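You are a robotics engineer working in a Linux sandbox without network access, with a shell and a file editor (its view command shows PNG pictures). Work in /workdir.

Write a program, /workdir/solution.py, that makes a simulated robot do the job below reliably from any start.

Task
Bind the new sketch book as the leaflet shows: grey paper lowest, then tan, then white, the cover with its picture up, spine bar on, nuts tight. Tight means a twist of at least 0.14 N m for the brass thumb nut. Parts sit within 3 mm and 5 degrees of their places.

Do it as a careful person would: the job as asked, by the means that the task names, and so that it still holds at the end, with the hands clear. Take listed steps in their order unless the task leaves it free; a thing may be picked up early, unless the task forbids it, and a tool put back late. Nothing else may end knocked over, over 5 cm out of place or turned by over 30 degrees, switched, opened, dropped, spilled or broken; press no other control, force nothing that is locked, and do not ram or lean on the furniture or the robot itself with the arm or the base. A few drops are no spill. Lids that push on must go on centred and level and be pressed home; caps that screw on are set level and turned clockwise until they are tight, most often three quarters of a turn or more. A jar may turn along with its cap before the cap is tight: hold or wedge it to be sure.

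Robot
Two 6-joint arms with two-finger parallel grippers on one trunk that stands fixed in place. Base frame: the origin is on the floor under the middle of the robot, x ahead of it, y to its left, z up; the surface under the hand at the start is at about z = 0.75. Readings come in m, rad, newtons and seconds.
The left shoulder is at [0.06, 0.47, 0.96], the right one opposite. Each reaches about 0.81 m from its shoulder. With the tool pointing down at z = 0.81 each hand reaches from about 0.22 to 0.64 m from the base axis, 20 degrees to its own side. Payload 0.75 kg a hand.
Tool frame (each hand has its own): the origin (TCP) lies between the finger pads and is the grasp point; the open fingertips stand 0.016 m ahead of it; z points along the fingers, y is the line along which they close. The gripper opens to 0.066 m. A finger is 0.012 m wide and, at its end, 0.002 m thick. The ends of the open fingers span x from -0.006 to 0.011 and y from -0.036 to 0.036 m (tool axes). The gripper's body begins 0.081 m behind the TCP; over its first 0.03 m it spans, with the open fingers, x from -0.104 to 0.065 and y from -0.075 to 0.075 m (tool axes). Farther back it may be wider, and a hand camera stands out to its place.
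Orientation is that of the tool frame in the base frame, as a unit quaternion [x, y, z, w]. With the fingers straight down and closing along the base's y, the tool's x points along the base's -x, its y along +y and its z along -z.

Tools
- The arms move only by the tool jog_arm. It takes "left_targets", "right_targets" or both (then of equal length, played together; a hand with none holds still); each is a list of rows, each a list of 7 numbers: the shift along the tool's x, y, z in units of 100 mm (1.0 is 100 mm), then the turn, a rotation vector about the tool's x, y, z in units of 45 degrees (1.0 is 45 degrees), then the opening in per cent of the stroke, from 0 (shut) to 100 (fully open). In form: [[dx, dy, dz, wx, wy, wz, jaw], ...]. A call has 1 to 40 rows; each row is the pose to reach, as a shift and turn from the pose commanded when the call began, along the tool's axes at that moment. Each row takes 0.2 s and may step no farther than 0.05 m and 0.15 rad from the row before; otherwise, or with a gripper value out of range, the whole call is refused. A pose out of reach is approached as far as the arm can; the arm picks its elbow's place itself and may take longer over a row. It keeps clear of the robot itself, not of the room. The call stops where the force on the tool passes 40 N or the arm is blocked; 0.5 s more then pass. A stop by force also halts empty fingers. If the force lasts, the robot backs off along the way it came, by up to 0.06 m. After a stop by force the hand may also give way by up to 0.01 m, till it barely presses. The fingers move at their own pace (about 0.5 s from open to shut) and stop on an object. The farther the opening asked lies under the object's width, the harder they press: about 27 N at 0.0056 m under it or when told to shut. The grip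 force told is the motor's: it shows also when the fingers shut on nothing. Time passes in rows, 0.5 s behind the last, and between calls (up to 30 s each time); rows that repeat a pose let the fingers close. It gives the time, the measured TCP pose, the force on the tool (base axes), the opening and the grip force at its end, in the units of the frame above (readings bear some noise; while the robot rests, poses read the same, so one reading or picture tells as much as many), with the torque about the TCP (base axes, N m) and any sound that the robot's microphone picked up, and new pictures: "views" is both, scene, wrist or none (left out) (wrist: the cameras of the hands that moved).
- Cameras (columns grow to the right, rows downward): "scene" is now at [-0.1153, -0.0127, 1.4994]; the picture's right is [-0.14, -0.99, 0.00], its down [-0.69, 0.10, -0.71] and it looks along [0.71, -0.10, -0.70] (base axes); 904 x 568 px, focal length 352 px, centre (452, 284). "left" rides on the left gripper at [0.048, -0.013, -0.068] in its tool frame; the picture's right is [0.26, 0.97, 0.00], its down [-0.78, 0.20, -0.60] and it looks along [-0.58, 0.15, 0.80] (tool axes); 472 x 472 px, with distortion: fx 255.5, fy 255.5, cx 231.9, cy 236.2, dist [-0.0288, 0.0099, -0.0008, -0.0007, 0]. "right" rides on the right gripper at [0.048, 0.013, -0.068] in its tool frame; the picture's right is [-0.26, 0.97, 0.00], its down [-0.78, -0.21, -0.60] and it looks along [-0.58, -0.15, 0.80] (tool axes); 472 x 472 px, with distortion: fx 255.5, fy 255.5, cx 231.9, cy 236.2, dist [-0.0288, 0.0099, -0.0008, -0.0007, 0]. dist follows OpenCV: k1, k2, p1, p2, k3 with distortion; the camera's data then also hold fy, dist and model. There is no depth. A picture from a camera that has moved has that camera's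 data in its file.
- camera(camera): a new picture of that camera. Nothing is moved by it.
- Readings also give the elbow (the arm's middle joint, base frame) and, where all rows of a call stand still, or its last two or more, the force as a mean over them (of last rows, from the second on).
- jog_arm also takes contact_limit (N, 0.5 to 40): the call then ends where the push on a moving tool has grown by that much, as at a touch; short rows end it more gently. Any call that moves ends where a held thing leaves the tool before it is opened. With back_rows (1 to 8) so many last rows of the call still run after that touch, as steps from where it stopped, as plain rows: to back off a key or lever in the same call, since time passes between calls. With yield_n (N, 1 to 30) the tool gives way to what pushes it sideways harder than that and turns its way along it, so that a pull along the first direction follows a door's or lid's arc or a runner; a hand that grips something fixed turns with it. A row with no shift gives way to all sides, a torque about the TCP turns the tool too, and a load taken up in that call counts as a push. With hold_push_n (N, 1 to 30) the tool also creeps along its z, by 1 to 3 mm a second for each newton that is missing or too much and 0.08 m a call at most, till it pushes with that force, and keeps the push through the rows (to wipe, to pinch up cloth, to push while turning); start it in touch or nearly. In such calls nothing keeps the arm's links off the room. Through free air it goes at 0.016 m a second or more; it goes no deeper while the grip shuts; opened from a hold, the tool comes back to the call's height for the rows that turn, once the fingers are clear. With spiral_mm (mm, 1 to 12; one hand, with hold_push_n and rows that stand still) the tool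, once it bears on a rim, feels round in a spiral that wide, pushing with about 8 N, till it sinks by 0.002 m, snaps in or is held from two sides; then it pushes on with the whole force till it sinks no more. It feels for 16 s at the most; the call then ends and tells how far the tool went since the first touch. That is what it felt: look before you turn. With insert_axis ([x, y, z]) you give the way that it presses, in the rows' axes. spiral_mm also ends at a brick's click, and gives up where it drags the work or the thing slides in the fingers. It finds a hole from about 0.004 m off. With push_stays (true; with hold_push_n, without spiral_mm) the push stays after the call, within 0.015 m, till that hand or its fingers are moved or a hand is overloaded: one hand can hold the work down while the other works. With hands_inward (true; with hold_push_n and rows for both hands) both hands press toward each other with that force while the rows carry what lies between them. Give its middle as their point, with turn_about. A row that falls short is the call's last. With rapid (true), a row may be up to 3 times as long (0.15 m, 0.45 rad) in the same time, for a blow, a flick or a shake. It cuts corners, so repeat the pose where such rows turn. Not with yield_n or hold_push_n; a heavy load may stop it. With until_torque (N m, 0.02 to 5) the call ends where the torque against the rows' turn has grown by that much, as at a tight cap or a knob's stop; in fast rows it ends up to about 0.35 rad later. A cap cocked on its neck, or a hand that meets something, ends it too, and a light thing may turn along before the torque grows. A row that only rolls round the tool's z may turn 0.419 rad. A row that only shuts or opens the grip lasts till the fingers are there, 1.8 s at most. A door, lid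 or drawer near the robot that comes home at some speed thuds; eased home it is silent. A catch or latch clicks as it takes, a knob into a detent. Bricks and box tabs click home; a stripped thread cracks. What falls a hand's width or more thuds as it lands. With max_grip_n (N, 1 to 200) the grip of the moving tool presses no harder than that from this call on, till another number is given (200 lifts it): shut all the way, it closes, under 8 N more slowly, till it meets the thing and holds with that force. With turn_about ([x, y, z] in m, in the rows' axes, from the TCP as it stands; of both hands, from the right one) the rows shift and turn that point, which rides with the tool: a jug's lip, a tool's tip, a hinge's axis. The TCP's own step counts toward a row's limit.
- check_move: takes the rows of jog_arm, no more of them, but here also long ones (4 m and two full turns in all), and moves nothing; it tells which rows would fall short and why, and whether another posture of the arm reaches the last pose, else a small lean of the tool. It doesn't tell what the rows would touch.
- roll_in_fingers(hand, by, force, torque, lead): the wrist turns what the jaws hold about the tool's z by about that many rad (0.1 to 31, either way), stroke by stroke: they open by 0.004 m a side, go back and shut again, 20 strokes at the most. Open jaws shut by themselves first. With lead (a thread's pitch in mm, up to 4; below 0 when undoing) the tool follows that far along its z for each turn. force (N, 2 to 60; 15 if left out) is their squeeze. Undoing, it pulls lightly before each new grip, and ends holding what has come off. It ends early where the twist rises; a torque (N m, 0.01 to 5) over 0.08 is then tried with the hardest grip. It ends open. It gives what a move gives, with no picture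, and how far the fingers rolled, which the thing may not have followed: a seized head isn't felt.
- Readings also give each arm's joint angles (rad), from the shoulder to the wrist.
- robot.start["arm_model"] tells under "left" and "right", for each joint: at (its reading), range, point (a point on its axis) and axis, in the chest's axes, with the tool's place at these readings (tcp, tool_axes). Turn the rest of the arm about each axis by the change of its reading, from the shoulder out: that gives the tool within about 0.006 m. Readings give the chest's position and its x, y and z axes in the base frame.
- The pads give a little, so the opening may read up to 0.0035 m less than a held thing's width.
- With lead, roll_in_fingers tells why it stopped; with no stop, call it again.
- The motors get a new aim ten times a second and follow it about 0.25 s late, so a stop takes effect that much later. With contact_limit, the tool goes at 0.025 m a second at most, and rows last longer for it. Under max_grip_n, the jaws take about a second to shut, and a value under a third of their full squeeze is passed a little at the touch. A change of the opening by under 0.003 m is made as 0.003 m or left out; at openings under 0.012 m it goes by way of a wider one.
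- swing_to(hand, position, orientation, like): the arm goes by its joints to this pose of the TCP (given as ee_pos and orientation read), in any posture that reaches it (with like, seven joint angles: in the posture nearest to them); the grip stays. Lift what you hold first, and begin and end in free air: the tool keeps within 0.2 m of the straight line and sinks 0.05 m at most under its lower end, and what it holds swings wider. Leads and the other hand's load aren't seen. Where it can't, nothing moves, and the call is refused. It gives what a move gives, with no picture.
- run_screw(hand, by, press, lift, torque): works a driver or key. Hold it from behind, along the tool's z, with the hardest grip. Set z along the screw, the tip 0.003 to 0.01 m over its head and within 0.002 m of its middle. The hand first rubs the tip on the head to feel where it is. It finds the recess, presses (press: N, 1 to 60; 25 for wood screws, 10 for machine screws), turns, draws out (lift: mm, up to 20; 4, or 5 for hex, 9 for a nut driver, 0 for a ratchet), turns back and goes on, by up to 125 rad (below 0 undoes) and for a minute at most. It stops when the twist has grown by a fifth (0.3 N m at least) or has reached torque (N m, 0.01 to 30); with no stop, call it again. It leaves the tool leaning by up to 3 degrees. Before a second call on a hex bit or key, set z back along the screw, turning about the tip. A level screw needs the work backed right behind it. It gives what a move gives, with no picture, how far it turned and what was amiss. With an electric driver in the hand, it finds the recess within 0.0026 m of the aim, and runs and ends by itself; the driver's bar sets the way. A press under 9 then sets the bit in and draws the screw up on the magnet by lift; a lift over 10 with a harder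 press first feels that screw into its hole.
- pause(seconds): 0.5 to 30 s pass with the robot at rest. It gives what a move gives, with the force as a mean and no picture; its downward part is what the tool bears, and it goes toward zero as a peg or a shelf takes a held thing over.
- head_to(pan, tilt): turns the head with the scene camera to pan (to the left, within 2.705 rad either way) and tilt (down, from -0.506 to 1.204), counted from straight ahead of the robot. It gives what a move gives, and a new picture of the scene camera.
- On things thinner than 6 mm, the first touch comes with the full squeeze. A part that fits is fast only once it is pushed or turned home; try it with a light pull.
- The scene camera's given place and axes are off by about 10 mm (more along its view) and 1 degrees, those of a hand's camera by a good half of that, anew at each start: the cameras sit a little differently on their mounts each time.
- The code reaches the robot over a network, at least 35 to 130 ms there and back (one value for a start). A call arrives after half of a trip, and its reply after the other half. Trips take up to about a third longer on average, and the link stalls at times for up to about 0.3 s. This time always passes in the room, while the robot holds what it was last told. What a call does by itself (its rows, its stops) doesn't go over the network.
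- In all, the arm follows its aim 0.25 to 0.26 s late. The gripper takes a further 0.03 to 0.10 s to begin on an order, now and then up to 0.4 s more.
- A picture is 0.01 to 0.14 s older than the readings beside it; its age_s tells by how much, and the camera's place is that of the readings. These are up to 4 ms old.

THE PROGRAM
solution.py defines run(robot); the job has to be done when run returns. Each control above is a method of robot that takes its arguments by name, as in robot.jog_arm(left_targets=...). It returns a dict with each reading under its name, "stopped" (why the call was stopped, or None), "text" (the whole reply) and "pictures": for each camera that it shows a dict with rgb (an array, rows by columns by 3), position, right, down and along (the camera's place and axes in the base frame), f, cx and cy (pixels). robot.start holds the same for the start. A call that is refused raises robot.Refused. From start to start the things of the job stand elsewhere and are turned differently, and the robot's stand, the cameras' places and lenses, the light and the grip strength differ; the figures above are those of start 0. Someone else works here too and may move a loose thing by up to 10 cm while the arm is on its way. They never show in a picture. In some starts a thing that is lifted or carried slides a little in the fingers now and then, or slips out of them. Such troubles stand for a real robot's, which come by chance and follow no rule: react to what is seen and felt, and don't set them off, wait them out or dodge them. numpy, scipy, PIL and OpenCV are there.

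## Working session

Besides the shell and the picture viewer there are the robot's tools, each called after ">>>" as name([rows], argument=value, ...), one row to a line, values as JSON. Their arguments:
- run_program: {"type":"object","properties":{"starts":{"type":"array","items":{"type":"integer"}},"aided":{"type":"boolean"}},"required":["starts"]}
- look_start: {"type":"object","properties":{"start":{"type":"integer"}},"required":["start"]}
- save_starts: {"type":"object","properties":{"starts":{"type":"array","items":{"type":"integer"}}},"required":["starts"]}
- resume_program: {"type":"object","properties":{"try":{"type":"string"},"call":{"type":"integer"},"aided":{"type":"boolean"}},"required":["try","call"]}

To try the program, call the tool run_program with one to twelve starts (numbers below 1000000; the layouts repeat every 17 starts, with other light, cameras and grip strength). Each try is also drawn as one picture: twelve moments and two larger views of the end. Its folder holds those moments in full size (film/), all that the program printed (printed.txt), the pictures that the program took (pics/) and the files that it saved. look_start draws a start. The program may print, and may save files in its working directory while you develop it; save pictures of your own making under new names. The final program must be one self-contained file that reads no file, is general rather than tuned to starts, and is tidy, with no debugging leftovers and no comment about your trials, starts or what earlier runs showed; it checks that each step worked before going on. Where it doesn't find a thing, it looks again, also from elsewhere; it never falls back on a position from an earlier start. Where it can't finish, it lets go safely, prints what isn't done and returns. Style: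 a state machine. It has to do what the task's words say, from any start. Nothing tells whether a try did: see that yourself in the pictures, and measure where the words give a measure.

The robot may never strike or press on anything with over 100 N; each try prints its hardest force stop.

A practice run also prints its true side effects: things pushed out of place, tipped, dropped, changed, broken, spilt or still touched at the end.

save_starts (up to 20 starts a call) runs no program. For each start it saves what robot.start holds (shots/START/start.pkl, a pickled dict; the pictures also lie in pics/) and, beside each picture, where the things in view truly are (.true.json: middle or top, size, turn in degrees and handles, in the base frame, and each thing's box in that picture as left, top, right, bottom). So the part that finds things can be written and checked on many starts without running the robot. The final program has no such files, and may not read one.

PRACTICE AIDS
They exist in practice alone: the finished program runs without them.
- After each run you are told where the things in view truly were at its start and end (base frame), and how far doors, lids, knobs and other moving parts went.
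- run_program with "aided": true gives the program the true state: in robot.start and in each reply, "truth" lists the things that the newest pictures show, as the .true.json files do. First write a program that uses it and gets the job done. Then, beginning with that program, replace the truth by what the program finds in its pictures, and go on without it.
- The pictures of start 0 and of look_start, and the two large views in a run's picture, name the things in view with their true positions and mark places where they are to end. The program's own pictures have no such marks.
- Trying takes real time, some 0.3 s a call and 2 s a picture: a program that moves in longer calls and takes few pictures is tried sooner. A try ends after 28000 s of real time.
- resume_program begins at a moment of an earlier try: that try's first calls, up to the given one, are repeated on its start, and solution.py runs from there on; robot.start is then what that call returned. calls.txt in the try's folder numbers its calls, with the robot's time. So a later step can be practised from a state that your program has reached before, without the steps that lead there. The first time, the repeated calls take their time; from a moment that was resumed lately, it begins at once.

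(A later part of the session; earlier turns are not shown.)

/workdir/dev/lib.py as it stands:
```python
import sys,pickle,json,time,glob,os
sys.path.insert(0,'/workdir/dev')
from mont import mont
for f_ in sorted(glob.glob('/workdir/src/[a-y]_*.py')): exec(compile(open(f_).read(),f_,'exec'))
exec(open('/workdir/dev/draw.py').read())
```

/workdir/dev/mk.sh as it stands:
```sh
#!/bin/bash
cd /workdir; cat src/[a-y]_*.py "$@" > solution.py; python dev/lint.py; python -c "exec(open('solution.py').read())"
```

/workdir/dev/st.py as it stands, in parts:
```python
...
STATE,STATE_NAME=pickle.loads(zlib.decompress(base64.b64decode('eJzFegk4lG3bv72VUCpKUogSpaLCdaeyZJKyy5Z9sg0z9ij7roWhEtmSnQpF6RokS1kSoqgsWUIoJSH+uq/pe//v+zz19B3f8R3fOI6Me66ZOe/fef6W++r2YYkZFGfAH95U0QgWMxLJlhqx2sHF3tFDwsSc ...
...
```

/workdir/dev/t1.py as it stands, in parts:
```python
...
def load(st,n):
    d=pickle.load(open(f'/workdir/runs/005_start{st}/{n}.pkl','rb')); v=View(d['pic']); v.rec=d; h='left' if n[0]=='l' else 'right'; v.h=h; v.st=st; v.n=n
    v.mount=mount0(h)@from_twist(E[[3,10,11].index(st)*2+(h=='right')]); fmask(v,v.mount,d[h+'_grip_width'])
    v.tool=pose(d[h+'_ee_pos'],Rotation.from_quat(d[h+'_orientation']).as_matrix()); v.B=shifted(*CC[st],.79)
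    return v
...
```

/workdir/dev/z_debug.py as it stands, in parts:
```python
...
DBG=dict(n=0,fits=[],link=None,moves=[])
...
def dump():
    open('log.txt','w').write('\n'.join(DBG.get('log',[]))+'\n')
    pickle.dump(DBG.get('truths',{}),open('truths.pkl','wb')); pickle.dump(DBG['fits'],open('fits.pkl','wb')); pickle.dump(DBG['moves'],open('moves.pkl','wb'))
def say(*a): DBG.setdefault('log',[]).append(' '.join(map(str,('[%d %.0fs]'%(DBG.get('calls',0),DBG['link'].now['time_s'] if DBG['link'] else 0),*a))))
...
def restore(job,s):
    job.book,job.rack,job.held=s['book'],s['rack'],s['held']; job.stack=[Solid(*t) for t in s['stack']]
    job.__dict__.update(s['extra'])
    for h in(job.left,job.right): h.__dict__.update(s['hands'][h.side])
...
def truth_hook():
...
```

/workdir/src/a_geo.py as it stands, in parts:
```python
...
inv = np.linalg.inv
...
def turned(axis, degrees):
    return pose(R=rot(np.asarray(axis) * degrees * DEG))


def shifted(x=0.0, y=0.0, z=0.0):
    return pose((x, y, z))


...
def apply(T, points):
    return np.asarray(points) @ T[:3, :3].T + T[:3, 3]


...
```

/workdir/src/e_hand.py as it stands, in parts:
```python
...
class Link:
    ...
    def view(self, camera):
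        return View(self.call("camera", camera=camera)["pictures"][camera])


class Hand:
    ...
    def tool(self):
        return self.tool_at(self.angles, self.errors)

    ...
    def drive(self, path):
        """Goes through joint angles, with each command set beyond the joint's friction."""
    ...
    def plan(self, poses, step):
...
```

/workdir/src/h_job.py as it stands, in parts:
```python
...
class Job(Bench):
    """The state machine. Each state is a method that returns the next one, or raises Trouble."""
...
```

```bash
        """Ends when the nut has taken the full twist in two strokes running."""
        for _ in range(2):
            self.grip_nut(-0.45, 0.0073, 0.003)
            if not self.twist_nut(0.9, 0.05, TIGHT_TWIST):
                return self.tighten_nut if self.heights[self.post] <= SEATED_Z else self.turn_nut
        self.tight.add(self.post)
        return self.check_posts

    def check_posts(self):
        """Looks from the side which posts bear a nut, and how far down it is."""
        hand, self.post = self.left, None
        hand.opening = STROKE
        self.travel(SIDE_VIEW)
        view = self.bearings(hand, 1500)
        self.find_book(view)
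        known, self.heights = self.heights, {}
        found = {x: nut_height(view, self.scenery(), self.on_post(x, (SEATED_Z + ON_TIP_Z) / 2)) for x in POST_X}
        say('on posts', found, 'known', known)
        self.heights = {x: SEATED_Z if x in self.tight else z for x, z in found.items() if z is not None}
        self.tight &= set(self.heights)
        for x in set(self.heights) - self.tight:
            self.post, self.strokes, hand.opening = x, 0, STROKE_OPENING
            self.travel(self.over_nut(self.on_post(x, self.heights[x]), 0.070))
            return self.turn_nut
        return self.find_nuts if self.free_posts else self.finish

    # ---- states: the end, and mishaps

    def finish(self):
        self.travel(shifted(-0.1, 0.25, 0.25) @ DOWN)
        print("The sketch book is bound.")

    def recover(self):
        """Takes the work up again after a trouble, by what the hand holds and what is left to do."""
        if not self.surveyed:
            return self.find_board
        hand, part = self.carrier, self.part
        hand.doubt_board(0.002)
        if self.held is not None and hand.holds(part.size[1 if part is BAR else 2] if part else NUT_WIDTH):
            if part is None and norm((hand.tool @ inv(self.held) - self.on_post(self.post or 0, ON_TIP_Z))[:3, 3]) > 0.004:
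                return self.right_nut
            if part:
                hand.move(shifted(z=0.03) @ hand.tool, step=0.01)
                return self.carry_bar if part is BAR else self.bring_plate
        self.let_go(hand)
        if part is None:
            return self.check_posts
        if part is BAR:
            return self.find_bar
        return self.take_plate if part.name in self.rack else self.give_up

    def let_go(self, hand):
        """Opens the hand where it is and draws it back."""
        self.held = None
        hand.grip(max(hand.opening, min(STROKE, hand.width + 0.012)))
        hand.move(hand.tool @ shifted(z=-0.05), step=0.015)

    def give_up(self):
        """Lowers what is held onto what lies under it, lets go and tells what isn't done."""
        hand = self.carrier
        try:
            if self.held is not None:
                solids = placed(hand.tool @ inv(self.held), [self.part.solid] if self.part else NUT)
                points = np.vstack([solid.outline(-Z)[0] for solid in solids] + [apply(hand.tool, hand_skin(hand.width))])
                gap = (points[:, 2] - np.maximum(ground(self.scenery(), points[:, :2]), TABLE_Z)).min()
                hand.move(shifted(z=min(0, 0.001 - gap)) @ hand.tool, step=0.01)
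            if self.surveyed:
                self.let_go(hand)
                hand.move(shifted(z=0.08) @ hand.tool)
        except Trouble as trouble:
            print(f"give_up: {trouble}")
        missing = [f"the {part.name} isn't on" for part in PARTS[len(self.stack) - 1:]]
        print("Not done: " + ", ".join(missing + [f"{len(POST_X) - len(self.tight)} of the nuts aren't tight."]))


def run(robot):
    Job(robot).run()
E
python - <<'E'
p='/workdir/src/e_hand.py'; s=open(p).read()
old=s[s.index("        self.board = np.eye(4)\n"):s.index("    # ---- where it is")]
new='''        self.opening = self.width       # what the fingers are told with every move
        self.forget_command()
        self.start_afresh()

    def start_afresh(self):
        self.board, self.errors = np.eye(4), np.zeros(21)
        self.doubt = np.diag(np.r_[np.array([0.5, 0.7, 0.7, 1.2, 1.2, 3.5, 0.5, 0.5, 0.3]) * DEG,
                                   0.015, 0.015, 0.003, np.array([0.15, 0.15, 1.2]) * DEG,
                                   0.004, 0.004, 0.006, np.full(3, 0.35 * DEG)] ** 2)

'''
s=s.replace(old,new); open(p,'w').write(s)
p='/workdir/src/f_search.py'; s=open(p).read()
s=s.rstrip('\n')+'''


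def nut_height(view, scenery, guess):
    """The height of a nut on the post under a guess of its pose; None if that post bears none."""
    fit = find(view, NUT, scenery, guess, spread([0.0007, 0.0007, 0.002], 0), 300, 3)
    a = np.arange(0, 2 * math.pi, 0.3)
    top = apply(inv(view.pose) @ fit.place, np.c_[0.007 * np.cos(a), 0.007 * np.sin(a), 0 * a + 0.006])
    rgb = view.colours(view.project(top)) @ inv(OPPONENT.T)
    brass = np.median(rgb @ [0, 1, -1] / (rgb.sum(1) + 15))
    say('  post', tw(inv(guess) @ fit.place), round(fit.share, 2), round(brass, 3))
    return fit.place[2, 3] if fit.share > 0.4 and brass > 0.12 else None


'''
open(p,'w').write(s)
p='/workdir/dev/z_debug.py'; s=open(p).read()
s=s.replace("""def state_of(job):
    return dict(book=job.book""","""def debug_stop(state):
    DBG['nstates']=DBG.get('nstates',0)+1
    if state.__name__ in DBG.get('until',()) or DBG['nstates']>=DBG.get('maxn',9999):
        save_state(state.__self__,state.__name__); return True
def report(self,what):
    h,n=self.left,self.link.now
    say('  ',what,'tip',((inv(self.on_post(self.post,0))@h.tool@shifted(z=0.016))[:3,3]*1000).round(1),'lean %.1f'%lean(h.tool@DOWN),'j6 %.2f'%h.angles[5],'w %.1f'%(h.width*1000),n['left_finger_force'],'F',n['left_wrist_force'],'Tz %.2f'%np.dot(n['left_torque'],-h.tool[:3,2]))
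def state_of(job):
    return dict(book=job.book""")
s=s.replace("""    if name in('roll_in_fingers',) or 'hold_push_n' in kw or 'until_torque' in kw: say('   TEXT',' | '.join(l for l in r['text'].split('\\n') if not l.startswith(('left_','right_','chest','head','time')))[:600])
""","")
s=s.replace("def play_(self,commands,**o):","def play_(self,commands):").replace("r=_play(self,commands,**o)","r=_play(self,commands)")
s=s.replace("if ('nut' in x['name'] and (x['centre'][2]>0.8 or DBG.get('allnuts'))) or 'back' in x['name']))","if x['name'][:4] in DBG.get('show',('bras','back','spin'))))")
s=s.replace("""            say('     truth',' '.join(""","""            DBG.setdefault('truths',{})[DBG['n']+1]=r['truth']
            say('     truth',' '.join(""")
s=s.replace("""pickle.dump(DBG['fits'],open('fits.pkl','wb'));""","""pickle.dump(DBG.get('truths',{}),open('truths.pkl','wb')); pickle.dump(DBG['fits'],open('fits.pkl','wb'));""")
open(p,'w').write(s)
open('/workdir/dev/x2.py','w').write('''def run(robot):
    job=Job(robot); DBG['link']=job.link; truth_hook()
    try: job.run()
    finally: dump()
''')
open('/workdir/dev/x3.py','w').write('''def run(robot):
    job=Job(robot); DBG['link']=job.link; restore(job,STATE); truth_hook(); DBG['until']=UNTIL; DBG['maxn']=MAXN
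    job.find_board=getattr(job,FROM or STATE_NAME)
    try: job.run()
    finally: dump()
''')
E
sed -i 's/view = View(self.link.call("head_to", pan=pan, tilt=tilt)\["pictures"\]\["scene"\])/self.link.call("head_to", pan=pan, tilt=tilt)\n        view = self.link.view("scene")/' src/h_job.py
dev/mk.sh dev/z_debug.py dev/x2.py; python dev/lint.py all; cat dev/embed.py
```

```text
unused local across measure
unused local along measure
unused local base slopes
unused local share hand_skin
unused local M backward
unused local axis within_reach
unused local points fits
unused local q learn_place
unused local back play
unused local labels spot_nuts
unused local walnut spot_bar
unused local a shows_hole
unused local way resting_nut
unused local y read_rack
unused local grid shows_picture
unused local obstacles choose
unused local side study_nut
unused local way study_nut
unused local call truth_hook
unused: ['os', 'restore', 'run', 'time']
unused attrs: ['cam', 'restore', 'saved']
# embed.py RUN CALL -> dev/st.py
import sys,glob,base64,zlib
d=sorted(glob.glob('/workdir/runs/%s*'%sys.argv[1]))[0]; n=int(sys.argv[2])
open('/workdir/dev/st.py','w').write("import base64,zlib\nSTATE,STATE_NAME=pickle.loads(zlib.decompress(base64.b64decode(%r)))\nDBG['calls']=%d\n"%(base64.b64encode(zlib.compress(open(d+'/state%03d.pkl'%n,'rb').read())).decode(),n))
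```

>>> run_program(starts=[2,0,4,14,6,9,13], aided=true)

```text
start 2: the program ran to its end; ended at 55 s after 36 calls; force stops 0; side effects: sb grey on the floor; picture: runs/028_start2/film.png
truly, at the start (base frame, m): back cover with posts middle [0.525, 0.005, 0.804], turned -90.0 degrees; grey paper block middle [0.515, -0.245, 0.86], turned 165.0 degrees; tan paper block middle [0.515, -0.335, 0.86], turned 140.0 degrees; white paper block middle [0.515, -0.2, 0.86], turned 149.0 degrees; front cover with daisies middle [0.515, -0.288, 0.863], turned 90.0 degrees; spine bar middle [0.515, 0.18, 0.776], turned -90.0 degrees; brass thumb nut middle [0.56, 0.352, 0.756], turned 87.0 degrees; brass thumb nut middle [0.664, 0.227, 0.769], turned 48.0 degrees; brass thumb nut middle [0.408, 0.152, 0.769], turned 110.0 degrees; binding drawing board middle [0.615, -0.03, 0.773], turned -90.0 degrees; daisy card set middle [0.64, -0.707, 0.759], turned -93.0 degrees
truly, at the end (base frame, m): back cover with posts middle [0.525, 0.005, 0.804], turned -90.0 degrees; grey paper block middle [0.317, -0.195, 0.002], turned 86.0 degrees; tan paper block middle [0.515, -0.335, 0.86], turned -159.0 degrees; white paper block middle [0.515, -0.2, 0.86], turned -100.0 degrees; front cover with daisies middle [0.515, -0.29, 0.862], turned -127.0 degrees; spine bar middle [0.515, 0.18, 0.776], turned -90.0 degrees; brass thumb nut middle [0.56, 0.352, 0.756], turned 87.0 degrees; brass thumb nut middle [0.664, 0.227, 0.769], turned 48.0 degrees; brass thumb nut middle [0.408, 0.152, 0.769], turned 110.0 degrees; binding drawing board middle [0.615, -0.03, 0.773], turned -90.0 degrees; leaflet middle [0.772, -0.03, 0.895], turned -90.0 degrees
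carry_plate: the right arm was stopped: stopped in row 9 (right hand): the held thing left the tool; the commanded pose is now the measured one
Not done: the grey paper isn't on, the tan paper isn't on, the white paper isn't on, the front cover isn't on, the spine bar isn't on, 3 of the nuts aren't tight.

start 0: the program ran to its end; ended at 1551 s after 1047 calls; force stops 0; side effects: none; picture: runs/028_start0/film.png
truly, at the start (base frame, m): back cover with posts middle [0.475, -0.045, 0.804], turned -90.0 degrees; grey paper block middle [0.465, -0.295, 0.86], turned 161.0 degrees; tan paper block middle [0.465, -0.385, 0.86], turned 139.0 degrees; white paper block middle [0.465, -0.25, 0.86], turned 147.0 degrees; front cover with daisies middle [0.465, -0.338, 0.863], turned 90.0 degrees; spine bar middle [0.465, 0.13, 0.776], turned -90.0 degrees; brass thumb nut middle [0.543, 0.226, 0.769], turned 48.0 degrees; brass thumb nut middle [0.502, 0.076, 0.769], turned -131.0 degrees; brass thumb nut middle [0.317, 0.269, 0.769], turned 124.0 degrees; binding drawing board middle [0.565, -0.08, 0.773], turned -90.0 degrees; leaflet middle [0.722, -0.08, 0.895], turned -90.0 degrees
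truly, at the end (base frame, m): back cover with posts middle [0.475, -0.043, 0.804], turned -91.0 degrees; grey paper block middle [0.474, -0.042, 0.792], turned -91.0 degrees; tan paper block middle [0.473, -0.041, 0.797], turned -92.0 degrees; white paper block middle [0.473, -0.041, 0.802], turned -92.0 degrees; front cover with daisies middle [0.473, -0.043, 0.806], turned -92.0 degrees; spine bar middle [0.476, 0.038, 0.811], turned -90.0 degrees; brass thumb nut middle [0.476, 0.038, 0.821], turned -139.0 degrees; brass thumb nut middle [0.429, 0.038, 0.821], turned 83.0 degrees; brass thumb nut middle [0.523, 0.037, 0.821], turned -103.0 degrees; daisy card set middle [0.59, -0.757, 0.759], turned -93.0 degrees; binding drawing board middle [0.565, -0.078, 0.773], turned -90.0 degrees; red paint tin middle [0.69, -0.757, 0.76], turned -87.0 degrees
tighten_nut: the nut isn't seen on its post
tighten_nut: the nut isn't seen on its post
tighten_nut: the nut isn't seen on its post
tighten_nut: the nut isn't seen on its post
tighten_nut: the nut isn't seen on its post
tighten_nut: the nut isn't seen on its post
turn_nut: the nut isn't seen on its post
turn_nut: the nut isn't seen on its post
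turn_nut: the nut isn't seen on its post
turn_nut: the nut isn't seen on its post
turn_nut: the nut isn't seen on its post
The sketch book is bound.

start 4: the program ran to its end; ended at 1094 s after 709 calls; force stops 0; side effects: none; picture: runs/028_start4/film.png
truly, at the start (base frame, m): back cover with posts middle [0.475, 0.005, 0.804], turned -90.0 degrees; grey paper block middle [0.465, -0.245, 0.86], turned -122.0 degrees; tan paper block middle [0.465, -0.335, 0.86], turned -113.0 degrees; white paper block middle [0.465, -0.2, 0.86], turned -116.0 degrees; front cover with daisies middle [0.465, -0.288, 0.863], turned 90.0 degrees; spine bar middle [0.465, 0.18, 0.776], turned -90.0 degrees; brass thumb nut middle [0.296, 0.127, 0.759], turned -132.0 degrees; brass thumb nut middle [0.552, 0.381, 0.756], turned -78.0 degrees; brass thumb nut middle [0.459, 0.352, 0.756], turned 2.0 degrees; daisy card set middle [0.59, -0.707, 0.759], turned -93.0 degrees; red paint tin middle [0.69, -0.707, 0.76], turned -87.0 degrees
truly, at the end (base frame, m): back cover with posts middle [0.475, 0.005, 0.804], turned -90.0 degrees; grey paper block middle [0.475, 0.008, 0.792], turned -90.0 degrees; tan paper block middle [0.475, 0.008, 0.797], turned -91.0 degrees; white paper block middle [0.475, 0.008, 0.802], turned -91.0 degrees; front cover with daisies middle [0.475, 0.006, 0.806], turned -91.0 degrees; spine bar middle [0.476, 0.087, 0.811], turned -90.0 degrees; brass thumb nut middle [0.429, 0.087, 0.821], turned 155.0 degrees; brass thumb nut middle [0.476, 0.086, 0.821], turned -129.0 degrees; brass thumb nut middle [0.523, 0.086, 0.821], turned 92.0 degrees; daisy card set middle [0.59, -0.707, 0.759], turned -93.0 degrees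; red paint tin middle [0.69, -0.707, 0.76], turned -87.0 degrees; binding drawing board middle [0.565, -0.03, 0.773], turned -90.0 degrees
turn_nut: the nut isn't seen on its post
turn_nut: the nut isn't seen on its post
turn_nut: the nut isn't seen on its post
turn_nut: the nut isn't seen on its post
tighten_nut: the nut isn't seen on its post
The sketch book is bound.

start 14: the program ran to its end; ended at 1373 s after 776 calls; force stops 0; side effects: none; picture: runs/028_start14/film.png
truly, at the start (base frame, m): back cover with posts middle [0.475, 0.055, 0.804], turned -90.0 degrees; grey paper block middle [0.465, -0.195, 0.86], turned 163.0 degrees; tan paper block middle [0.465, -0.285, 0.86], turned 136.0 degrees; white paper block middle [0.465, -0.15, 0.86], turned 146.0 degrees; front cover with daisies middle [0.465, -0.238, 0.863], turned 90.0 degrees; spine bar middle [0.465, 0.23, 0.776], turned -90.0 degrees; brass thumb nut middle [0.291, 0.304, 0.76], turned 79.0 degrees; brass thumb nut middle [0.576, 0.158, 0.769], turned 20.0 degrees; brass thumb nut middle [0.632, 0.303, 0.769], turned -171.0 degrees; daisy card set middle [0.59, -0.657, 0.759], turned -93.0 degrees; binding drawing board middle [0.565, 0.02, 0.773], turned -90.0 degrees
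truly, at the end (base frame, m): back cover with posts middle [0.475, 0.056, 0.804], turned -90.0 degrees; grey paper block middle [0.475, 0.058, 0.792], turned -90.0 degrees; tan paper block middle [0.474, 0.058, 0.797], turned -91.0 degrees; white paper block middle [0.474, 0.058, 0.802], turned -91.0 degrees; front cover with daisies middle [0.473, 0.056, 0.806], turned -91.0 degrees; spine bar middle [0.475, 0.137, 0.811], turned -90.0 degrees; brass thumb nut middle [0.475, 0.137, 0.821], turned 52.0 degrees; brass thumb nut middle [0.428, 0.137, 0.821], turned 57.0 degrees; brass thumb nut middle [0.522, 0.137, 0.821], turned 96.0 degrees; daisy card set middle [0.59, -0.657, 0.759], turned -93.0 degrees; red paint tin middle [0.69, -0.657, 0.76], turned -87.0 degrees; binding drawing board middle [0.565, 0.021, 0.773], turned -90.0 degrees
take_nut: the left hand can't reach [-0.198  0.251  0.016]
take_nut: the hand has no room to take a nut
take_nut: the left hand can't reach [-0.198  0.251  0.016]
take_nut: the hand has no room to take a nut
take_nut: the left hand can't reach [-0.198  0.251  0.016]
take_nut: the hand has no room to take a nut
take_nut: the left hand can't reach [-0.198  0.25   0.016]
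take_nut: the hand has no room to take a nut
take_nut: the hand has no room to take a nut
take_nut: the hand has no room to take a nut
take_nut: the hand has no room to take a nut
take_nut: the hand has no room to take a nut
take_nut: the hand has no room to take a nut
The sketch book is bound.

start 6: the program ran to its end; ended at 2502 s after 1337 calls; force stops 0; side effects: none; picture: runs/028_start6/film.png
truly, at the start (base frame, m): back cover with posts middle [0.425, -0.095, 0.804], turned -90.0 degrees; grey paper block middle [0.415, -0.345, 0.86], turned 167.0 degrees; tan paper block middle [0.415, -0.435, 0.86], turned 143.0 degrees; white paper block middle [0.415, -0.3, 0.86], turned 152.0 degrees; front cover with daisies middle [0.415, -0.388, 0.863], turned 90.0 degrees; spine bar middle [0.415, 0.08, 0.776], turned -90.0 degrees; brass thumb nut middle [0.299, 0.025, 0.769], turned -146.0 degrees; brass thumb nut middle [0.373, 0.123, 0.769], turned 121.0 degrees; brass thumb nut middle [0.422, 0.293, 0.756], turned 125.0 degrees; binding drawing board middle [0.515, -0.13, 0.773], turned -90.0 degrees; leaflet middle [0.672, -0.13, 0.895], turned -90.0 degrees
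truly, at the end (base frame, m): back cover with posts middle [0.424, -0.095, 0.804], turned -90.0 degrees; grey paper block middle [0.425, -0.093, 0.792], turned -90.0 degrees; tan paper block middle [0.425, -0.092, 0.797], turned -90.0 degrees; white paper block middle [0.423, -0.093, 0.802], turned -90.0 degrees; front cover with daisies middle [0.423, -0.095, 0.806], turned -90.0 degrees; spine bar middle [0.424, -0.014, 0.811], turned -90.0 degrees; brass thumb nut middle [0.299, 0.025, 0.769], turned -146.0 degrees; brass thumb nut middle [0.373, 0.123, 0.769], turned 121.0 degrees; brass thumb nut middle [0.472, -0.014, 0.825], turned 44.0 degrees; daisy card set middle [0.54, -0.807, 0.759], turned -93.0 degrees; red paint tin middle [0.64, -0.807, 0.76], turned -87.0 degrees
Not done: 2 of the nuts aren't tight.

start 9: the program ran to its end; ended at 1427 s after 801 calls; force stops 0; side effects: none; picture: runs/028_start9/film.png
truly, at the start (base frame, m): back cover with posts middle [0.425, -0.045, 0.804], turned -90.0 degrees; grey paper block middle [0.415, -0.295, 0.86], turned 163.0 degrees; tan paper block middle [0.415, -0.385, 0.86], turned 139.0 degrees; white paper block middle [0.415, -0.25, 0.86], turned 147.0 degrees; front cover with daisies middle [0.415, -0.338, 0.863], turned 90.0 degrees; spine bar middle [0.415, 0.13, 0.776], turned -90.0 degrees; brass thumb nut middle [0.519, 0.258, 0.769], turned 148.0 degrees; brass thumb nut middle [0.529, 0.031, 0.769], turned -48.0 degrees; brass thumb nut middle [0.335, 0.058, 0.769], turned 4.0 degrees; binding drawing board middle [0.515, -0.08, 0.773], turned -90.0 degrees; leaflet middle [0.672, -0.08, 0.895], turned -90.0 degrees
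truly, at the end (base frame, m): back cover with posts middle [0.425, -0.044, 0.804], turned -90.0 degrees; grey paper block middle [0.425, -0.042, 0.792], turned -90.0 degrees; tan paper block middle [0.424, -0.042, 0.797], turned -90.0 degrees; white paper block middle [0.424, -0.042, 0.802], turned -90.0 degrees; front cover with daisies middle [0.426, -0.044, 0.806], turned -89.0 degrees; spine bar middle [0.425, 0.038, 0.811], turned -90.0 degrees; brass thumb nut middle [0.425, 0.037, 0.821], turned 79.0 degrees; brass thumb nut middle [0.529, 0.032, 0.769], turned -48.0 degrees; brass thumb nut middle [0.472, 0.037, 0.821], turned -128.0 degrees; binding drawing board middle [0.515, -0.079, 0.773], turned -90.0 degrees; leaflet middle [0.671, -0.079, 0.895], turned -90.0 degrees; daisy card set middle [0.54, -0.757, 0.759], turned -93.0 degrees; red paint tin middle [0.64, -0.757, 0.76], turned -87.0 degrees
study_nut: it isn't plain how a nut lies
study_nut: it isn't plain how a nut lies
study_nut: it isn't plain how a nut lies
study_nut: it isn't plain how a nut lies
study_nut: it isn't plain how a nut lies
study_nut: it isn't plain how a nut lies
study_nut: it isn't plain how a nut lies
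study_nut: it isn't plain how a nut lies
study_nut: it isn't plain how a nut lies
study_nut: it isn't plain how a nut lies
study_nut: it isn't plain how a nut lies
study_nut: it isn't plain how a nut lies
study_nut: it isn't plain how a nut lies
study_nut: it isn't plain how a nut lies
study_nut: it isn't plain how a nut lies
study_nut: it isn't plain how a nut lies
study_nut: it isn't plain how a nut lies
study_nut: it isn't plain how a nut lies
study_nut: it isn't plain how a nut lies
study_nut: it isn't plain how a nut lies
study_nut: it isn't plain how a nut lies
give_up: the left hand can't reach [-0.033  0.075  0.251]
Not done: 1 of the nuts aren't tight.

start 13: the program ran to its end; ended at 1821 s after 1078 calls; force stops 0; side effects: none; picture: runs/028_start13/film.png
truly, at the start (base frame, m): back cover with posts middle [0.475, 0.055, 0.804], turned -90.0 degrees; grey paper block middle [0.465, -0.195, 0.86], turned 163.0 degrees; tan paper block middle [0.465, -0.285, 0.86], turned 138.0 degrees; white paper block middle [0.465, -0.15, 0.86], turned 146.0 degrees; front cover with daisies middle [0.465, -0.238, 0.863], turned 90.0 degrees; spine bar middle [0.465, 0.23, 0.776], turned -90.0 degrees; brass thumb nut middle [0.496, 0.275, 0.769], turned 105.0 degrees; brass thumb nut middle [0.591, 0.108, 0.769], turned -78.0 degrees; brass thumb nut middle [0.555, 0.19, 0.769], turned 120.0 degrees; daisy card set middle [0.59, -0.657, 0.759], turned -93.0 degrees; red paint tin middle [0.69, -0.657, 0.76], turned -87.0 degrees; binding drawing board middle [0.565, 0.02, 0.773], turned -90.0 degrees
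truly, at the end (base frame, m): back cover with posts middle [0.508, 0.078, 0.812], turned -96.0 degrees; grey paper block middle [0.509, 0.079, 0.799], turned -96.0 degrees; tan paper block middle [0.509, 0.08, 0.804], turned -96.0 degrees; white paper block middle [0.508, 0.08, 0.809], turned -96.0 degrees; front cover with daisies middle [0.508, 0.078, 0.813], turned -96.0 degrees; spine bar middle [0.518, 0.158, 0.819], turned -96.0 degrees; brass thumb nut middle [0.564, 0.153, 0.829], turned 122.0 degrees; brass thumb nut middle [0.517, 0.158, 0.829], turned 90.0 degrees; binding drawing board middle [0.558, 0.026, 0.773], turned -90.0 degrees; leaflet middle [0.715, 0.026, 0.895], turned -90.0 degrees; daisy card set middle [0.59, -0.657, 0.759], turned -93.0 degrees; red paint tin middle [0.69, -0.657, 0.76], turned -87.0 degrees
study_nut: it isn't plain how a nut lies
take_nut: the nut isn't between the fingers
take_nut: the hand has no room to take a nut
study_nut: it isn't plain how a nut lies
study_nut: it isn't plain how a nut lies
take_nut: the hand has no room to take a nut
study_nut: it isn't plain how a nut lies
study_nut: it isn't plain how a nut lies
take_nut: the hand has no room to take a nut
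right_nut: the left arm was stopped: stopped in row 2 (left hand): the held thing left the tool; the commanded pose is now the measured one
take_nut: the nut isn't between the fingers
take_nut: the hand has no room to take a nut
right_nut: the left arm was stopped: stopped in row 4 (left hand): the held thing left the tool; the commanded pose is now the measured one
study_nut: it isn't plain how a nut lies
take_nut: the hand has no room to take a nut
right_nut: the left arm was stopped: stopped in row 5 (left hand): the held thing left the tool; the commanded pose is now the measured one
turn_nut: the nut isn't seen on its post
turn_nut: the nut isn't seen on its post
tighten_nut: the nut isn't seen on its post
tighten_nut: the nut isn't seen on its post
tighten_nut: the nut isn't seen on its post
Not done: 3 of the nuts aren't tight.
```

```bash
cd /workdir && cat > dev/lg.sh <<'E'
#!/bin/bash
grep -v '^    fit' /workdir/runs/$1*/log.txt | grep -v -e truth | cut -c1-${2:-170}
E
chmod +x dev/lg.sh; dev/lg.sh 028_start2; tail -12 runs/028_start2/calls.txt | cut -c1-220; ls runs/028_start2/film
```

```text
[0 0s] == find_board
[6 7s] == survey
[16 22s] == study_rack
[18 25s] slot grey paper 0.58 [252.   0.   1.] 15
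[18 25s] slot white paper 0.91 [188. -12. -13.] 30
[18 25s] slot front cover 0.81 [59.  8.  6.] 30
[18 25s] slot tan paper 0.75 [200.  53.  72.] 30
[20 29s] == take_plate
[24 37s] in rack [0.2 0.1 -0.3 | 0.0 0.2 0.3] 0.92
[27 41s] width 0.0041 33.2
[29 45s] == carry_plate
[30 45s] book [-0.0 -0.2 0.0 | 0.0 -0.0 -0.1] 0.81
[31 48s]    STOPPED jog_arm stopped in row 9 (right hand): the held thing left the tool; the commanded pose is now the measured one
[31 48s]    SOUND ['heard: thud, thud']
[31 48s] TROUBLE the right arm was stopped: stopped in row 9 (right hand): the held thing left the tool; the commanded pose is now the measured one
[31 48s] == recover
[33 51s] == give_up
25 39.0 s jog_arm
26 39.8 s jog_arm
27 41.2 s jog_arm
28 42.7 s jog_arm
29 44.9 s jog_arm
30 45.0 s camera
31 48.1 s jog_arm
32 49.5 s jog_arm
33 50.9 s jog_arm
34 52.1 s jog_arm
35 53.5 s jog_arm
36 54.7 s jog_arm
00_0s.png
01_6s.png
02_7s.png
03_7s.png
04_14s.png
05_19s.png
06_25s.png
07_35s.png
08_41s.png
09_48s.png
10_54s.png
11_55s.png
```

View /workdir/runs/028_start2/film.png

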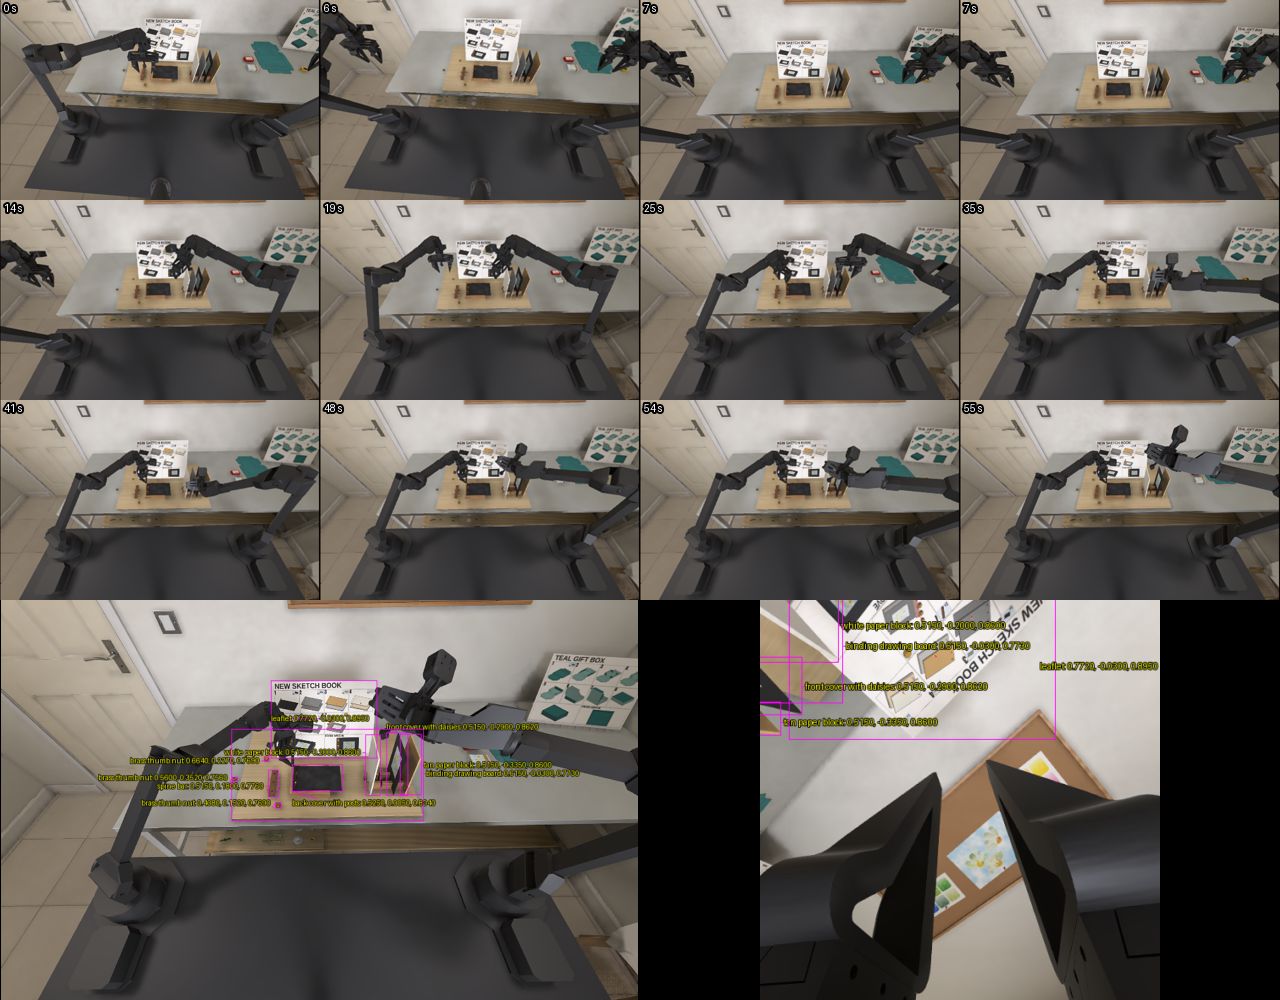

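```bash
cd /workdir && for r in runs/028_start* runs/01[0-3]*; do echo $r; cat $r/log.txt $r/printed.txt 2>/dev/null| grep 'in hand' | grep -v pitch | cut -c1-120 | head -8; done; grep -h SOUND runs/028*/log.txt | sort | uniq -c | sort -rn | cut -c1-100| awk '{$1="";$2="";$3="";print}' | sort | uniq -c
```

```text
runs/028_start0
[33 51s] in hand [-7.5 2.2 -0.5 | -0.2 0.2 3.0] [ -44.5 -142.2    3.4]
[58 84s] in hand [3.0 -3.2 -1.9 | 0.3 0.3 -0.6] [ -47.6 -136.7    4. ]
[85 116s] in hand [-9.2 3.4 -2.4 | -0.7 -0.1 4.1] [ -46.5 -140.3    4.3]
[107 145s] in hand [1.3 -2.6 -1.6 | -0.3 0.7 -0.4] [ -47.3 -143.2    2. ]
[145 183s] in hand [0.9 0.3 1.1 | 0.5 -0.1 -0.4] [ 1.7  0.2 13.2]
runs/028_start13
[32 50s] in hand [1.6 -2.4 -1.5 | 0.1 0.3 -0.4] [ -45.  -137.6    3.9]
[53 80s] in hand [2.3 -2.9 0.1 | 0.4 0.0 -0.2] [ -46.6 -136.8    3.6]
[81 113s] in hand [-0.2 -2.1 2.2 | 0.3 -0.1 -0.1] [ -44.2 -138.2    1.1]
[109 146s] in hand [2.2 -5.2 1.2 | 1.8 1.7 -0.1] [ -49.1 -138.4    2.8]
[140 183s] in hand [0.2 -0.2 0.4 | -1.6 -0.0 -0.1] [ 1.9 -0.3 15.1]
runs/028_start14
[31 50s] in hand [2.1 -1.2 -0.2 | -0.0 0.0 -0.5] [ -45.7 -139.2    3.5]
[55 83s] in hand [2.0 -1.6 0.4 | 0.1 -0.1 -0.5] [ -45.5 -138.5    3.2]
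[79 114s] in hand [1.0 -2.2 -3.2 | -0.4 0.2 -0.4] [ -44.6 -137.9    4.6]
[104 146s] in hand [1.2 -1.9 -3.7 | -0.4 0.2 -0.5] [ -47.8 -141.8    3.2]
[132 181s] in hand [0.2 0.4 -0.7 | -0.3 -0.1 -0.0] [ 2.3  0.2 14.6]
runs/028_start2
runs/028_start4
[35 54s] in hand [-0.2 -1.6 -0.9 | -0.2 -0.0 -0.2] [ -43.9 -138.9    3.1]
[61 88s] in hand [2.5 -2.5 1.1 | 0.7 0.3 -0.5] [ -45.6 -138.     3.1]
[85 120s] in hand [0.4 -0.6 -1.3 | -0.4 0.1 -0.2] [ -44.6 -138.3    3. ]
[116 156s] in hand [0.6 -3.3 -2.0 | 0.4 0.4 -0.2] [ -46.2 -141.3    4. ]
[147 193s] in hand [-0.8 -0.1 0.6 | -0.5 0.2 0.2] [ 1.5  0.1 12.9]
runs/028_start6
[32 51s] in hand [0.0 -1.4 -1.8 | 0.1 -0.1 -0.1] [ -45.3 -136.6    3.7]
[58 88s] in hand [1.3 -1.5 0.0 | -0.0 -0.6 -0.1] [ -46.  -137.4    4.2]
[83 120s] in hand [1.3 -1.0 -5.1 | -0.9 -0.2 -0.3] [ -46.8 -139.7    5.2]
[109 154s] in hand [3.2 -1.2 -4.7 | -0.9 0.1 -0.5] [ -49.6 -142.6    3.9]
[136 188s] in hand [-0.0 -0.3 -0.6 | -0.5 -0.0 0.1] [ 1.3  0.2 14.1]
runs/028_start9
[33 52s] in hand [0.3 -2.6 -1.8 | -0.1 0.2 -0.2] [ -44.6 -137.8    4.1]
[55 83s] in hand [1.5 -1.6 -3.4 | 0.1 0.5 -0.2] [ -46.6 -138.5    3.4]
[84 118s] in hand [-0.1 -1.7 -1.1 | -0.3 -1.1 -0.3] [ -44.1 -136.8    3.7]
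[108 149s] in hand [0.6 -3.2 -0.0 | -0.1 -0.2 -0.1] [ -48.  -141.5    3.5]
[136 183s] in hand [0.6 -0.9 0.2 | -0.8 0.1 0.1] [ 2.6 -0.3 14.4]
runs/010_start5
runs/011_start0
[30 47s] in hand [2.3 -5.9 -4.5 | -0.4 0.7 -0.6] [ -46.  -134.6    5.2]
[55 79s] in hand [-2.9 -2.8 -3.6 | -0.4 0.6 2.7] [ -49.5 -135.5    5.5]
runs/011_start3
[32 51s] in hand [-4.9 -4.6 -8.0 | -0.8 0.3 2.2] [ -46.2 -132.8    7.6]
[56 82s] in hand [-5.2 -2.9 -6.0 | -0.2 0.2 4.6] [ -51.3 -131.9    7.6]
runs/012_start0
runs/012_start2
runs/012_start3
runs/012_start6
runs/013_start2
[31 47s] in hand [1.1 -2.1 -0.5 | -0.0 -0.0 -0.4] [ -44.4 -138.8    3.3]
[55 78s] in hand [1.7 -1.5 0.6 | 0.2 0.1 -0.3] [ -46.7 -136.3    2.7]
[81 109s] in hand [1.4 -1.6 -1.3 | -0.2 0.0 -0.3] [ -44.6 -138.8    3.4]
[106 141s] in hand [-6.2 2.9 -5.9 | -1.3 -0.4 3.0] [ -48.9 -143.8    4.3]
runs/013_start3
runs/013_start6
      1    SOUND ['heard: thud, thud']
```

```bash
cd /workdir && for r in runs/012* runs/013_start[36] runs/014* runs/015* runs/010*; do echo $r; ls $r | grep -v pkl | tr '\n' ' '; echo; cat $r/printed.txt | grep -v '^    fit' | grep -i -e 'hand' -e TROUBLE -e STOP | cut -c1-150 | head -5; cat $r/log.txt 2>/dev/null | grep -v '^    fit' | grep -i -e 'hand' -e TROUBLE -e STOP | cut -c1-150 | head -5; done
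```

```text
runs/012_start0
film film.png log.txt pics printed.txt solution.py 
runs/012_start2
film film.png log.txt pics printed.txt solution.py 
runs/012_start3
film film.png log.txt pics printed.txt solution.py 
runs/012_start6
film film.png log.txt pics printed.txt solution.py 
runs/013_start3
calls.txt film film.png log.txt pics printed.txt solution.py 
TROUBLE the grey paper isn't seen in the hand
[30 49s] TROUBLE the grey paper isn't seen in the hand
runs/013_start6
calls.txt film film.png log.txt pics printed.txt solution.py 
TROUBLE the left hand can't reach [-0.06  0.12  0.24]
[12 17s] TROUBLE the left hand can't reach [-0.06  0.12  0.24]
runs/014_start3
calls.txt film film.png log.txt pics printed.txt solution.py 
[54 55s] in hand [-20.8 25.5 -1.3 | -0.2 0.3 0.8] [ -25.2 -165.4    3.9]
runs/015_start3
calls.txt film film.png log.txt pics printed.txt solution.py 
TROUBLE x
runs/010_start5
calls.txt film film.png pics printed.txt solution.py 
```

```bash
cd /workdir && cat dev/kin.py | head -40; for r in runs/012_start[0236] runs/010_start5 runs/009* runs/008*; do echo $r;  cat $r/printed.txt $r/log.txt 2>/dev/null| grep -v '^    fit' | cut -c1-160 | tail -5; done
```

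```text
SH={'left':np.array([0.06,0.47,0.96]),'right':np.array([0.06,-0.47,0.96])}
SG={'left':np.array([-1,1,1,-1,1,-1.]),'right':np.ones(6)}
UP=np.array([0.05955,0,0.3]); FORE=0.3; HAND=0.1998
def rz(a):
    c,s=math.cos(a),math.sin(a); return np.array([[c,-s,0],[s,c,0],[0,0,1.]])
def ry(a):
    c,s=math.cos(a),math.sin(a); return np.array([[c,0,s],[0,1.,0],[-s,0,c]])
def fk(h,q,full=False):
    R1=rz(q[0]); R2=R1@ry(q[1]); e=SH[h]+R2@UP
    R3=R2@ry(q[2]); w=e+R3[:,2]*FORE
    R4=R3@rz(q[3]); R5=R4@ry(q[4]); R6=R5@rz(q[5])
    p=w+R6[:,2]*HAND
    if full:
        ax=[R1[:,2],R1[:,1],R1[:,1],R3[:,2],R4[:,1],R6[:,2]]; pt=[SH[h],SH[h],e,w,w,w]
        J=np.array([np.r_[np.cross(a,p-o),a] for a,o in zip(ax,pt)]).T
        return p,R6,J
    return p,R6
def ik(h,p,R,near=None):
    w=p-R[:,2]*HAND-SH[h]
    q1=math.atan2(w[1],w[0]); r=math.hypot(w[0],w[1]); L=np.linalg.norm(UP); a0=math.atan2(UP[0],UP[2])
    c=(r*r+w[2]**2-L*L-FORE**2)/(2*L*FORE)
    if c>1: return None
    bend=math.acos(c)
    q2=math.atan2(r,w[2])-math.atan2(FORE*math.sin(bend),L+FORE*math.cos(bend))-a0
    q3=bend+a0
    M=(rz(q1)@ry(q2+q3)).T@R
    sols=[]
    for sg in(1,-1):
        q5=sg*math.acos(np.clip(M[2,2],-1,1))
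        q4=math.atan2(sg*M[1,2],sg*M[0,2]); q6=math.atan2(sg*M[2,1],-sg*M[2,0])
        sols.append(np.array([q1,q2,q3,q4,q5,q6]))
    if near is None: return min(sols,key=lambda s:abs(s[3]))
    return min(sols,key=lambda s:np.abs(s-near).sum())
def readq(r,h): return np.array(r[h+'_joint angles'])[[0,1,3,4,5,6]]*SG[h]
def qrows(h,qc,qs,jaw):
    p0,R0=fk(h,qc); out=[]
    for q in qs:
        p,R=fk(h,q); out.append([float(x) for x in list(R0.T@(p-p0)*10)+list(logr(R0.T@R)/(math.pi/4))+[jaw]])
    return out
runs/012_start0
  File "solution.py", line 964, in run
    say('==',state.__name__); save_state(job,state.__name__); state=state()
                              ^^^^^^^^^^
NameError: name 'save_state' is not defined
[0 0s] == survey
runs/012_start2
  File "solution.py", line 964, in run
    say('==',state.__name__); save_state(job,state.__name__); state=state()
                              ^^^^^^^^^^
NameError: name 'save_state' is not defined
[0 0s] == survey
runs/012_start3
  File "solution.py", line 964, in run
    say('==',state.__name__); save_state(job,state.__name__); state=state()
                              ^^^^^^^^^^
NameError: name 'save_state' is not defined
[0 0s] == survey
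runs/012_start6
  File "solution.py", line 964, in run
    say('==',state.__name__); save_state(job,state.__name__); state=state()
                              ^^^^^^^^^^
NameError: name 'save_state' is not defined
[0 0s] == survey
runs/010_start5
runs/009_start3
    self.watch_plate(about_fingers @ spread(0.003, [2.5, 2.5, 8]), 4000)
    ~~~~~~~~~~~~~~~~^^^^^^^^^^^^^^^^^^^^^^^^^^^^^^^^^^^^^^^^^^^^^^^^^^^^
  File "solution.py", line 857, in watch_plate
    raise Trouble(f"the {self.part.name} isn't seen in the hand")
<run_path>.Trouble: the tan paper isn't seen in the hand
runs/008_start3
    say('==',state.__name__); save_state(job,state.__name__); state=state()
                                                                    ~~~~~^^
  File "solution.py", line 874, in thread_plate
    raise Trouble(f"the {self.part.name} doesn't go onto the posts")
<run_path>.Trouble: the grey paper doesn't go onto the posts
```

```bash
cd /workdir && python dev/embed.py 028_start2 29 && cat > dev/x4.py <<'E'
def run(robot):
    job=Job(robot); DBG['link']=job.link; restore(job,STATE); DBG['show']=('grey',); truth_hook()
    try:
        self=job; h=self.right
        self.link.view('right'); self.link.view('scene')
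        path=h.plan([shifted(-0.01, -0.12, 0.23) @ turned(X, -70) @ self.held, shifted(0, 0, 0.11) @ turned(X, -40) @ self.held],0.025)
        say('rows',len(path))
        for k in range(0,len(path),2):
            st=h.drive(path[k:k+2]); say(k,st,h.width,job.link.now['right_finger_force'],'expected centre',apply(h.board@h.tool@inv(self.held),[0,-0.079,0.0025]))
            self.link.view('right')
    finally: dump()
E
dev/mk.sh dev/z_debug.py dev/st.py dev/x4.py
```

```text
(no output)
```

>>> resume_program(try="028_start2", call=29, aided=true)

```text
start 2: the program ran to its end; ended at 53 s after 14 calls; force stops 0; side effects: sb grey on the floor; picture: runs/029_start2/film.png
truly, at the start (base frame, m): back cover with posts middle [0.525, 0.005, 0.804], turned -90.0 degrees; grey paper block middle [0.515, -0.245, 0.86], turned 165.0 degrees; tan paper block middle [0.515, -0.335, 0.86], turned 140.0 degrees; white paper block middle [0.515, -0.2, 0.86], turned 149.0 degrees; front cover with daisies middle [0.515, -0.288, 0.863], turned 90.0 degrees; spine bar middle [0.515, 0.18, 0.776], turned -90.0 degrees; brass thumb nut middle [0.56, 0.352, 0.756], turned 87.0 degrees; brass thumb nut middle [0.664, 0.227, 0.769], turned 48.0 degrees; brass thumb nut middle [0.408, 0.152, 0.769], turned 110.0 degrees; binding drawing board middle [0.615, -0.03, 0.773], turned -90.0 degrees; daisy card set middle [0.64, -0.707, 0.759], turned -93.0 degrees
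truly, at the end (base frame, m): back cover with posts middle [0.525, 0.005, 0.804], turned -90.0 degrees; tan paper block middle [0.515, -0.335, 0.86], turned -159.0 degrees; white paper block middle [0.515, -0.2, 0.86], turned -127.0 degrees; front cover with daisies middle [0.515, -0.29, 0.862], turned -161.0 degrees; spine bar middle [0.515, 0.18, 0.776], turned -90.0 degrees; brass thumb nut middle [0.56, 0.352, 0.756], turned 87.0 degrees; brass thumb nut middle [0.664, 0.227, 0.769], turned 48.0 degrees; brass thumb nut middle [0.408, 0.152, 0.769], turned 110.0 degrees; binding drawing board middle [0.615, -0.03, 0.773], turned -90.0 degrees; leaflet middle [0.772, -0.03, 0.895], turned -90.0 degrees
```

```bash
cd /workdir && cat runs/029_start2/log.txt | cut -c1-170; python dev/show.py 029_start2 4 0.6 v1 v3-9 2>&1 | tail -3; python - <<'E'
import pickle
t=pickle.load(open('/workdir/runs/029_start2/truths.pkl','rb'))
print([x for x in t[1] if 'grey' in x['name']])
E
```

```text
[30 45s]      truth grey[0.478, -0.242, 1.037] y-178.0 t90
[31 45s]      truth grey[0.478, -0.242, 1.038] y-177.0 t90
[31 45s] rows 12
[32 46s] 0 None 0.0041 33.1 expected centre [ 0.5397 -0.1943  1.0673]
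[33 46s]      truth grey[0.479, -0.205, 1.034] y-137.0 t86
[34 47s] 2 None 0.0085 33.3 expected centre [ 0.5416 -0.1519  1.0682]
[35 47s]      truth grey[0.48, -0.187, 1.033] y120.0 t97
[36 48s] 4 None 0.0122 32.9 expected centre [ 0.5394 -0.1128  1.0649]
[37 48s]      truth grey[0.479, -0.177, 1.027] y102.0 t112
[38 50s]    STOPPED jog_arm stopped in row 1 (right hand): the held thing left the tool; the commanded pose is now the measured one
[38 50s]    SOUND ['heard: thud']
[38 50s] 6 stopped in row 1 (right hand): the held thing left the tool; the commanded pose is now the measured one 0.0 25.5 expected centre [ 0.5378 -0.1091  1.044 ]
[39 50s]      truth grey[0.261, 0.036, 0.088] y-3.0 t39
[40 52s] 8 None 0.0 25.9 expected centre [ 0.5435 -0.0649  0.9635]
[41 52s]      truth grey[0.317, 0.054, 0.029] y-35.0 t14
[42 53s] 10 None 0.0 26.2 expected centre [ 0.5445 -0.0397  0.9214]
[43 53s]      truth grey[0.317, 0.054, 0.029] y-35.0 t14
    p=pickle.load(open('%s/v%03d.pkl'%(d,n),'rb')); v=View.__new__(View); v.__dict__.update(p); v._blurred={}; v.pose=p.get('pose',p.get('told')); v.mask=np.zeros(v.rgb.shape[:2],np.uint8); return v
                  ~~~~^^^^^^^^^^^^^^^^^^^^^^^^^^^
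FileNotFoundError: [Errno 2] No such file or directory: '/workdir/runs/029_start2/v009.pkl'
[{'name': 'grey paper block', 'centre': [0.478, -0.242, 1.037], 'size': [0.186, 0.131, 0.005], 'yaw': -178.0, 'tilt': 90, 'foot_top_z': [0.939, 1.135]}]
```

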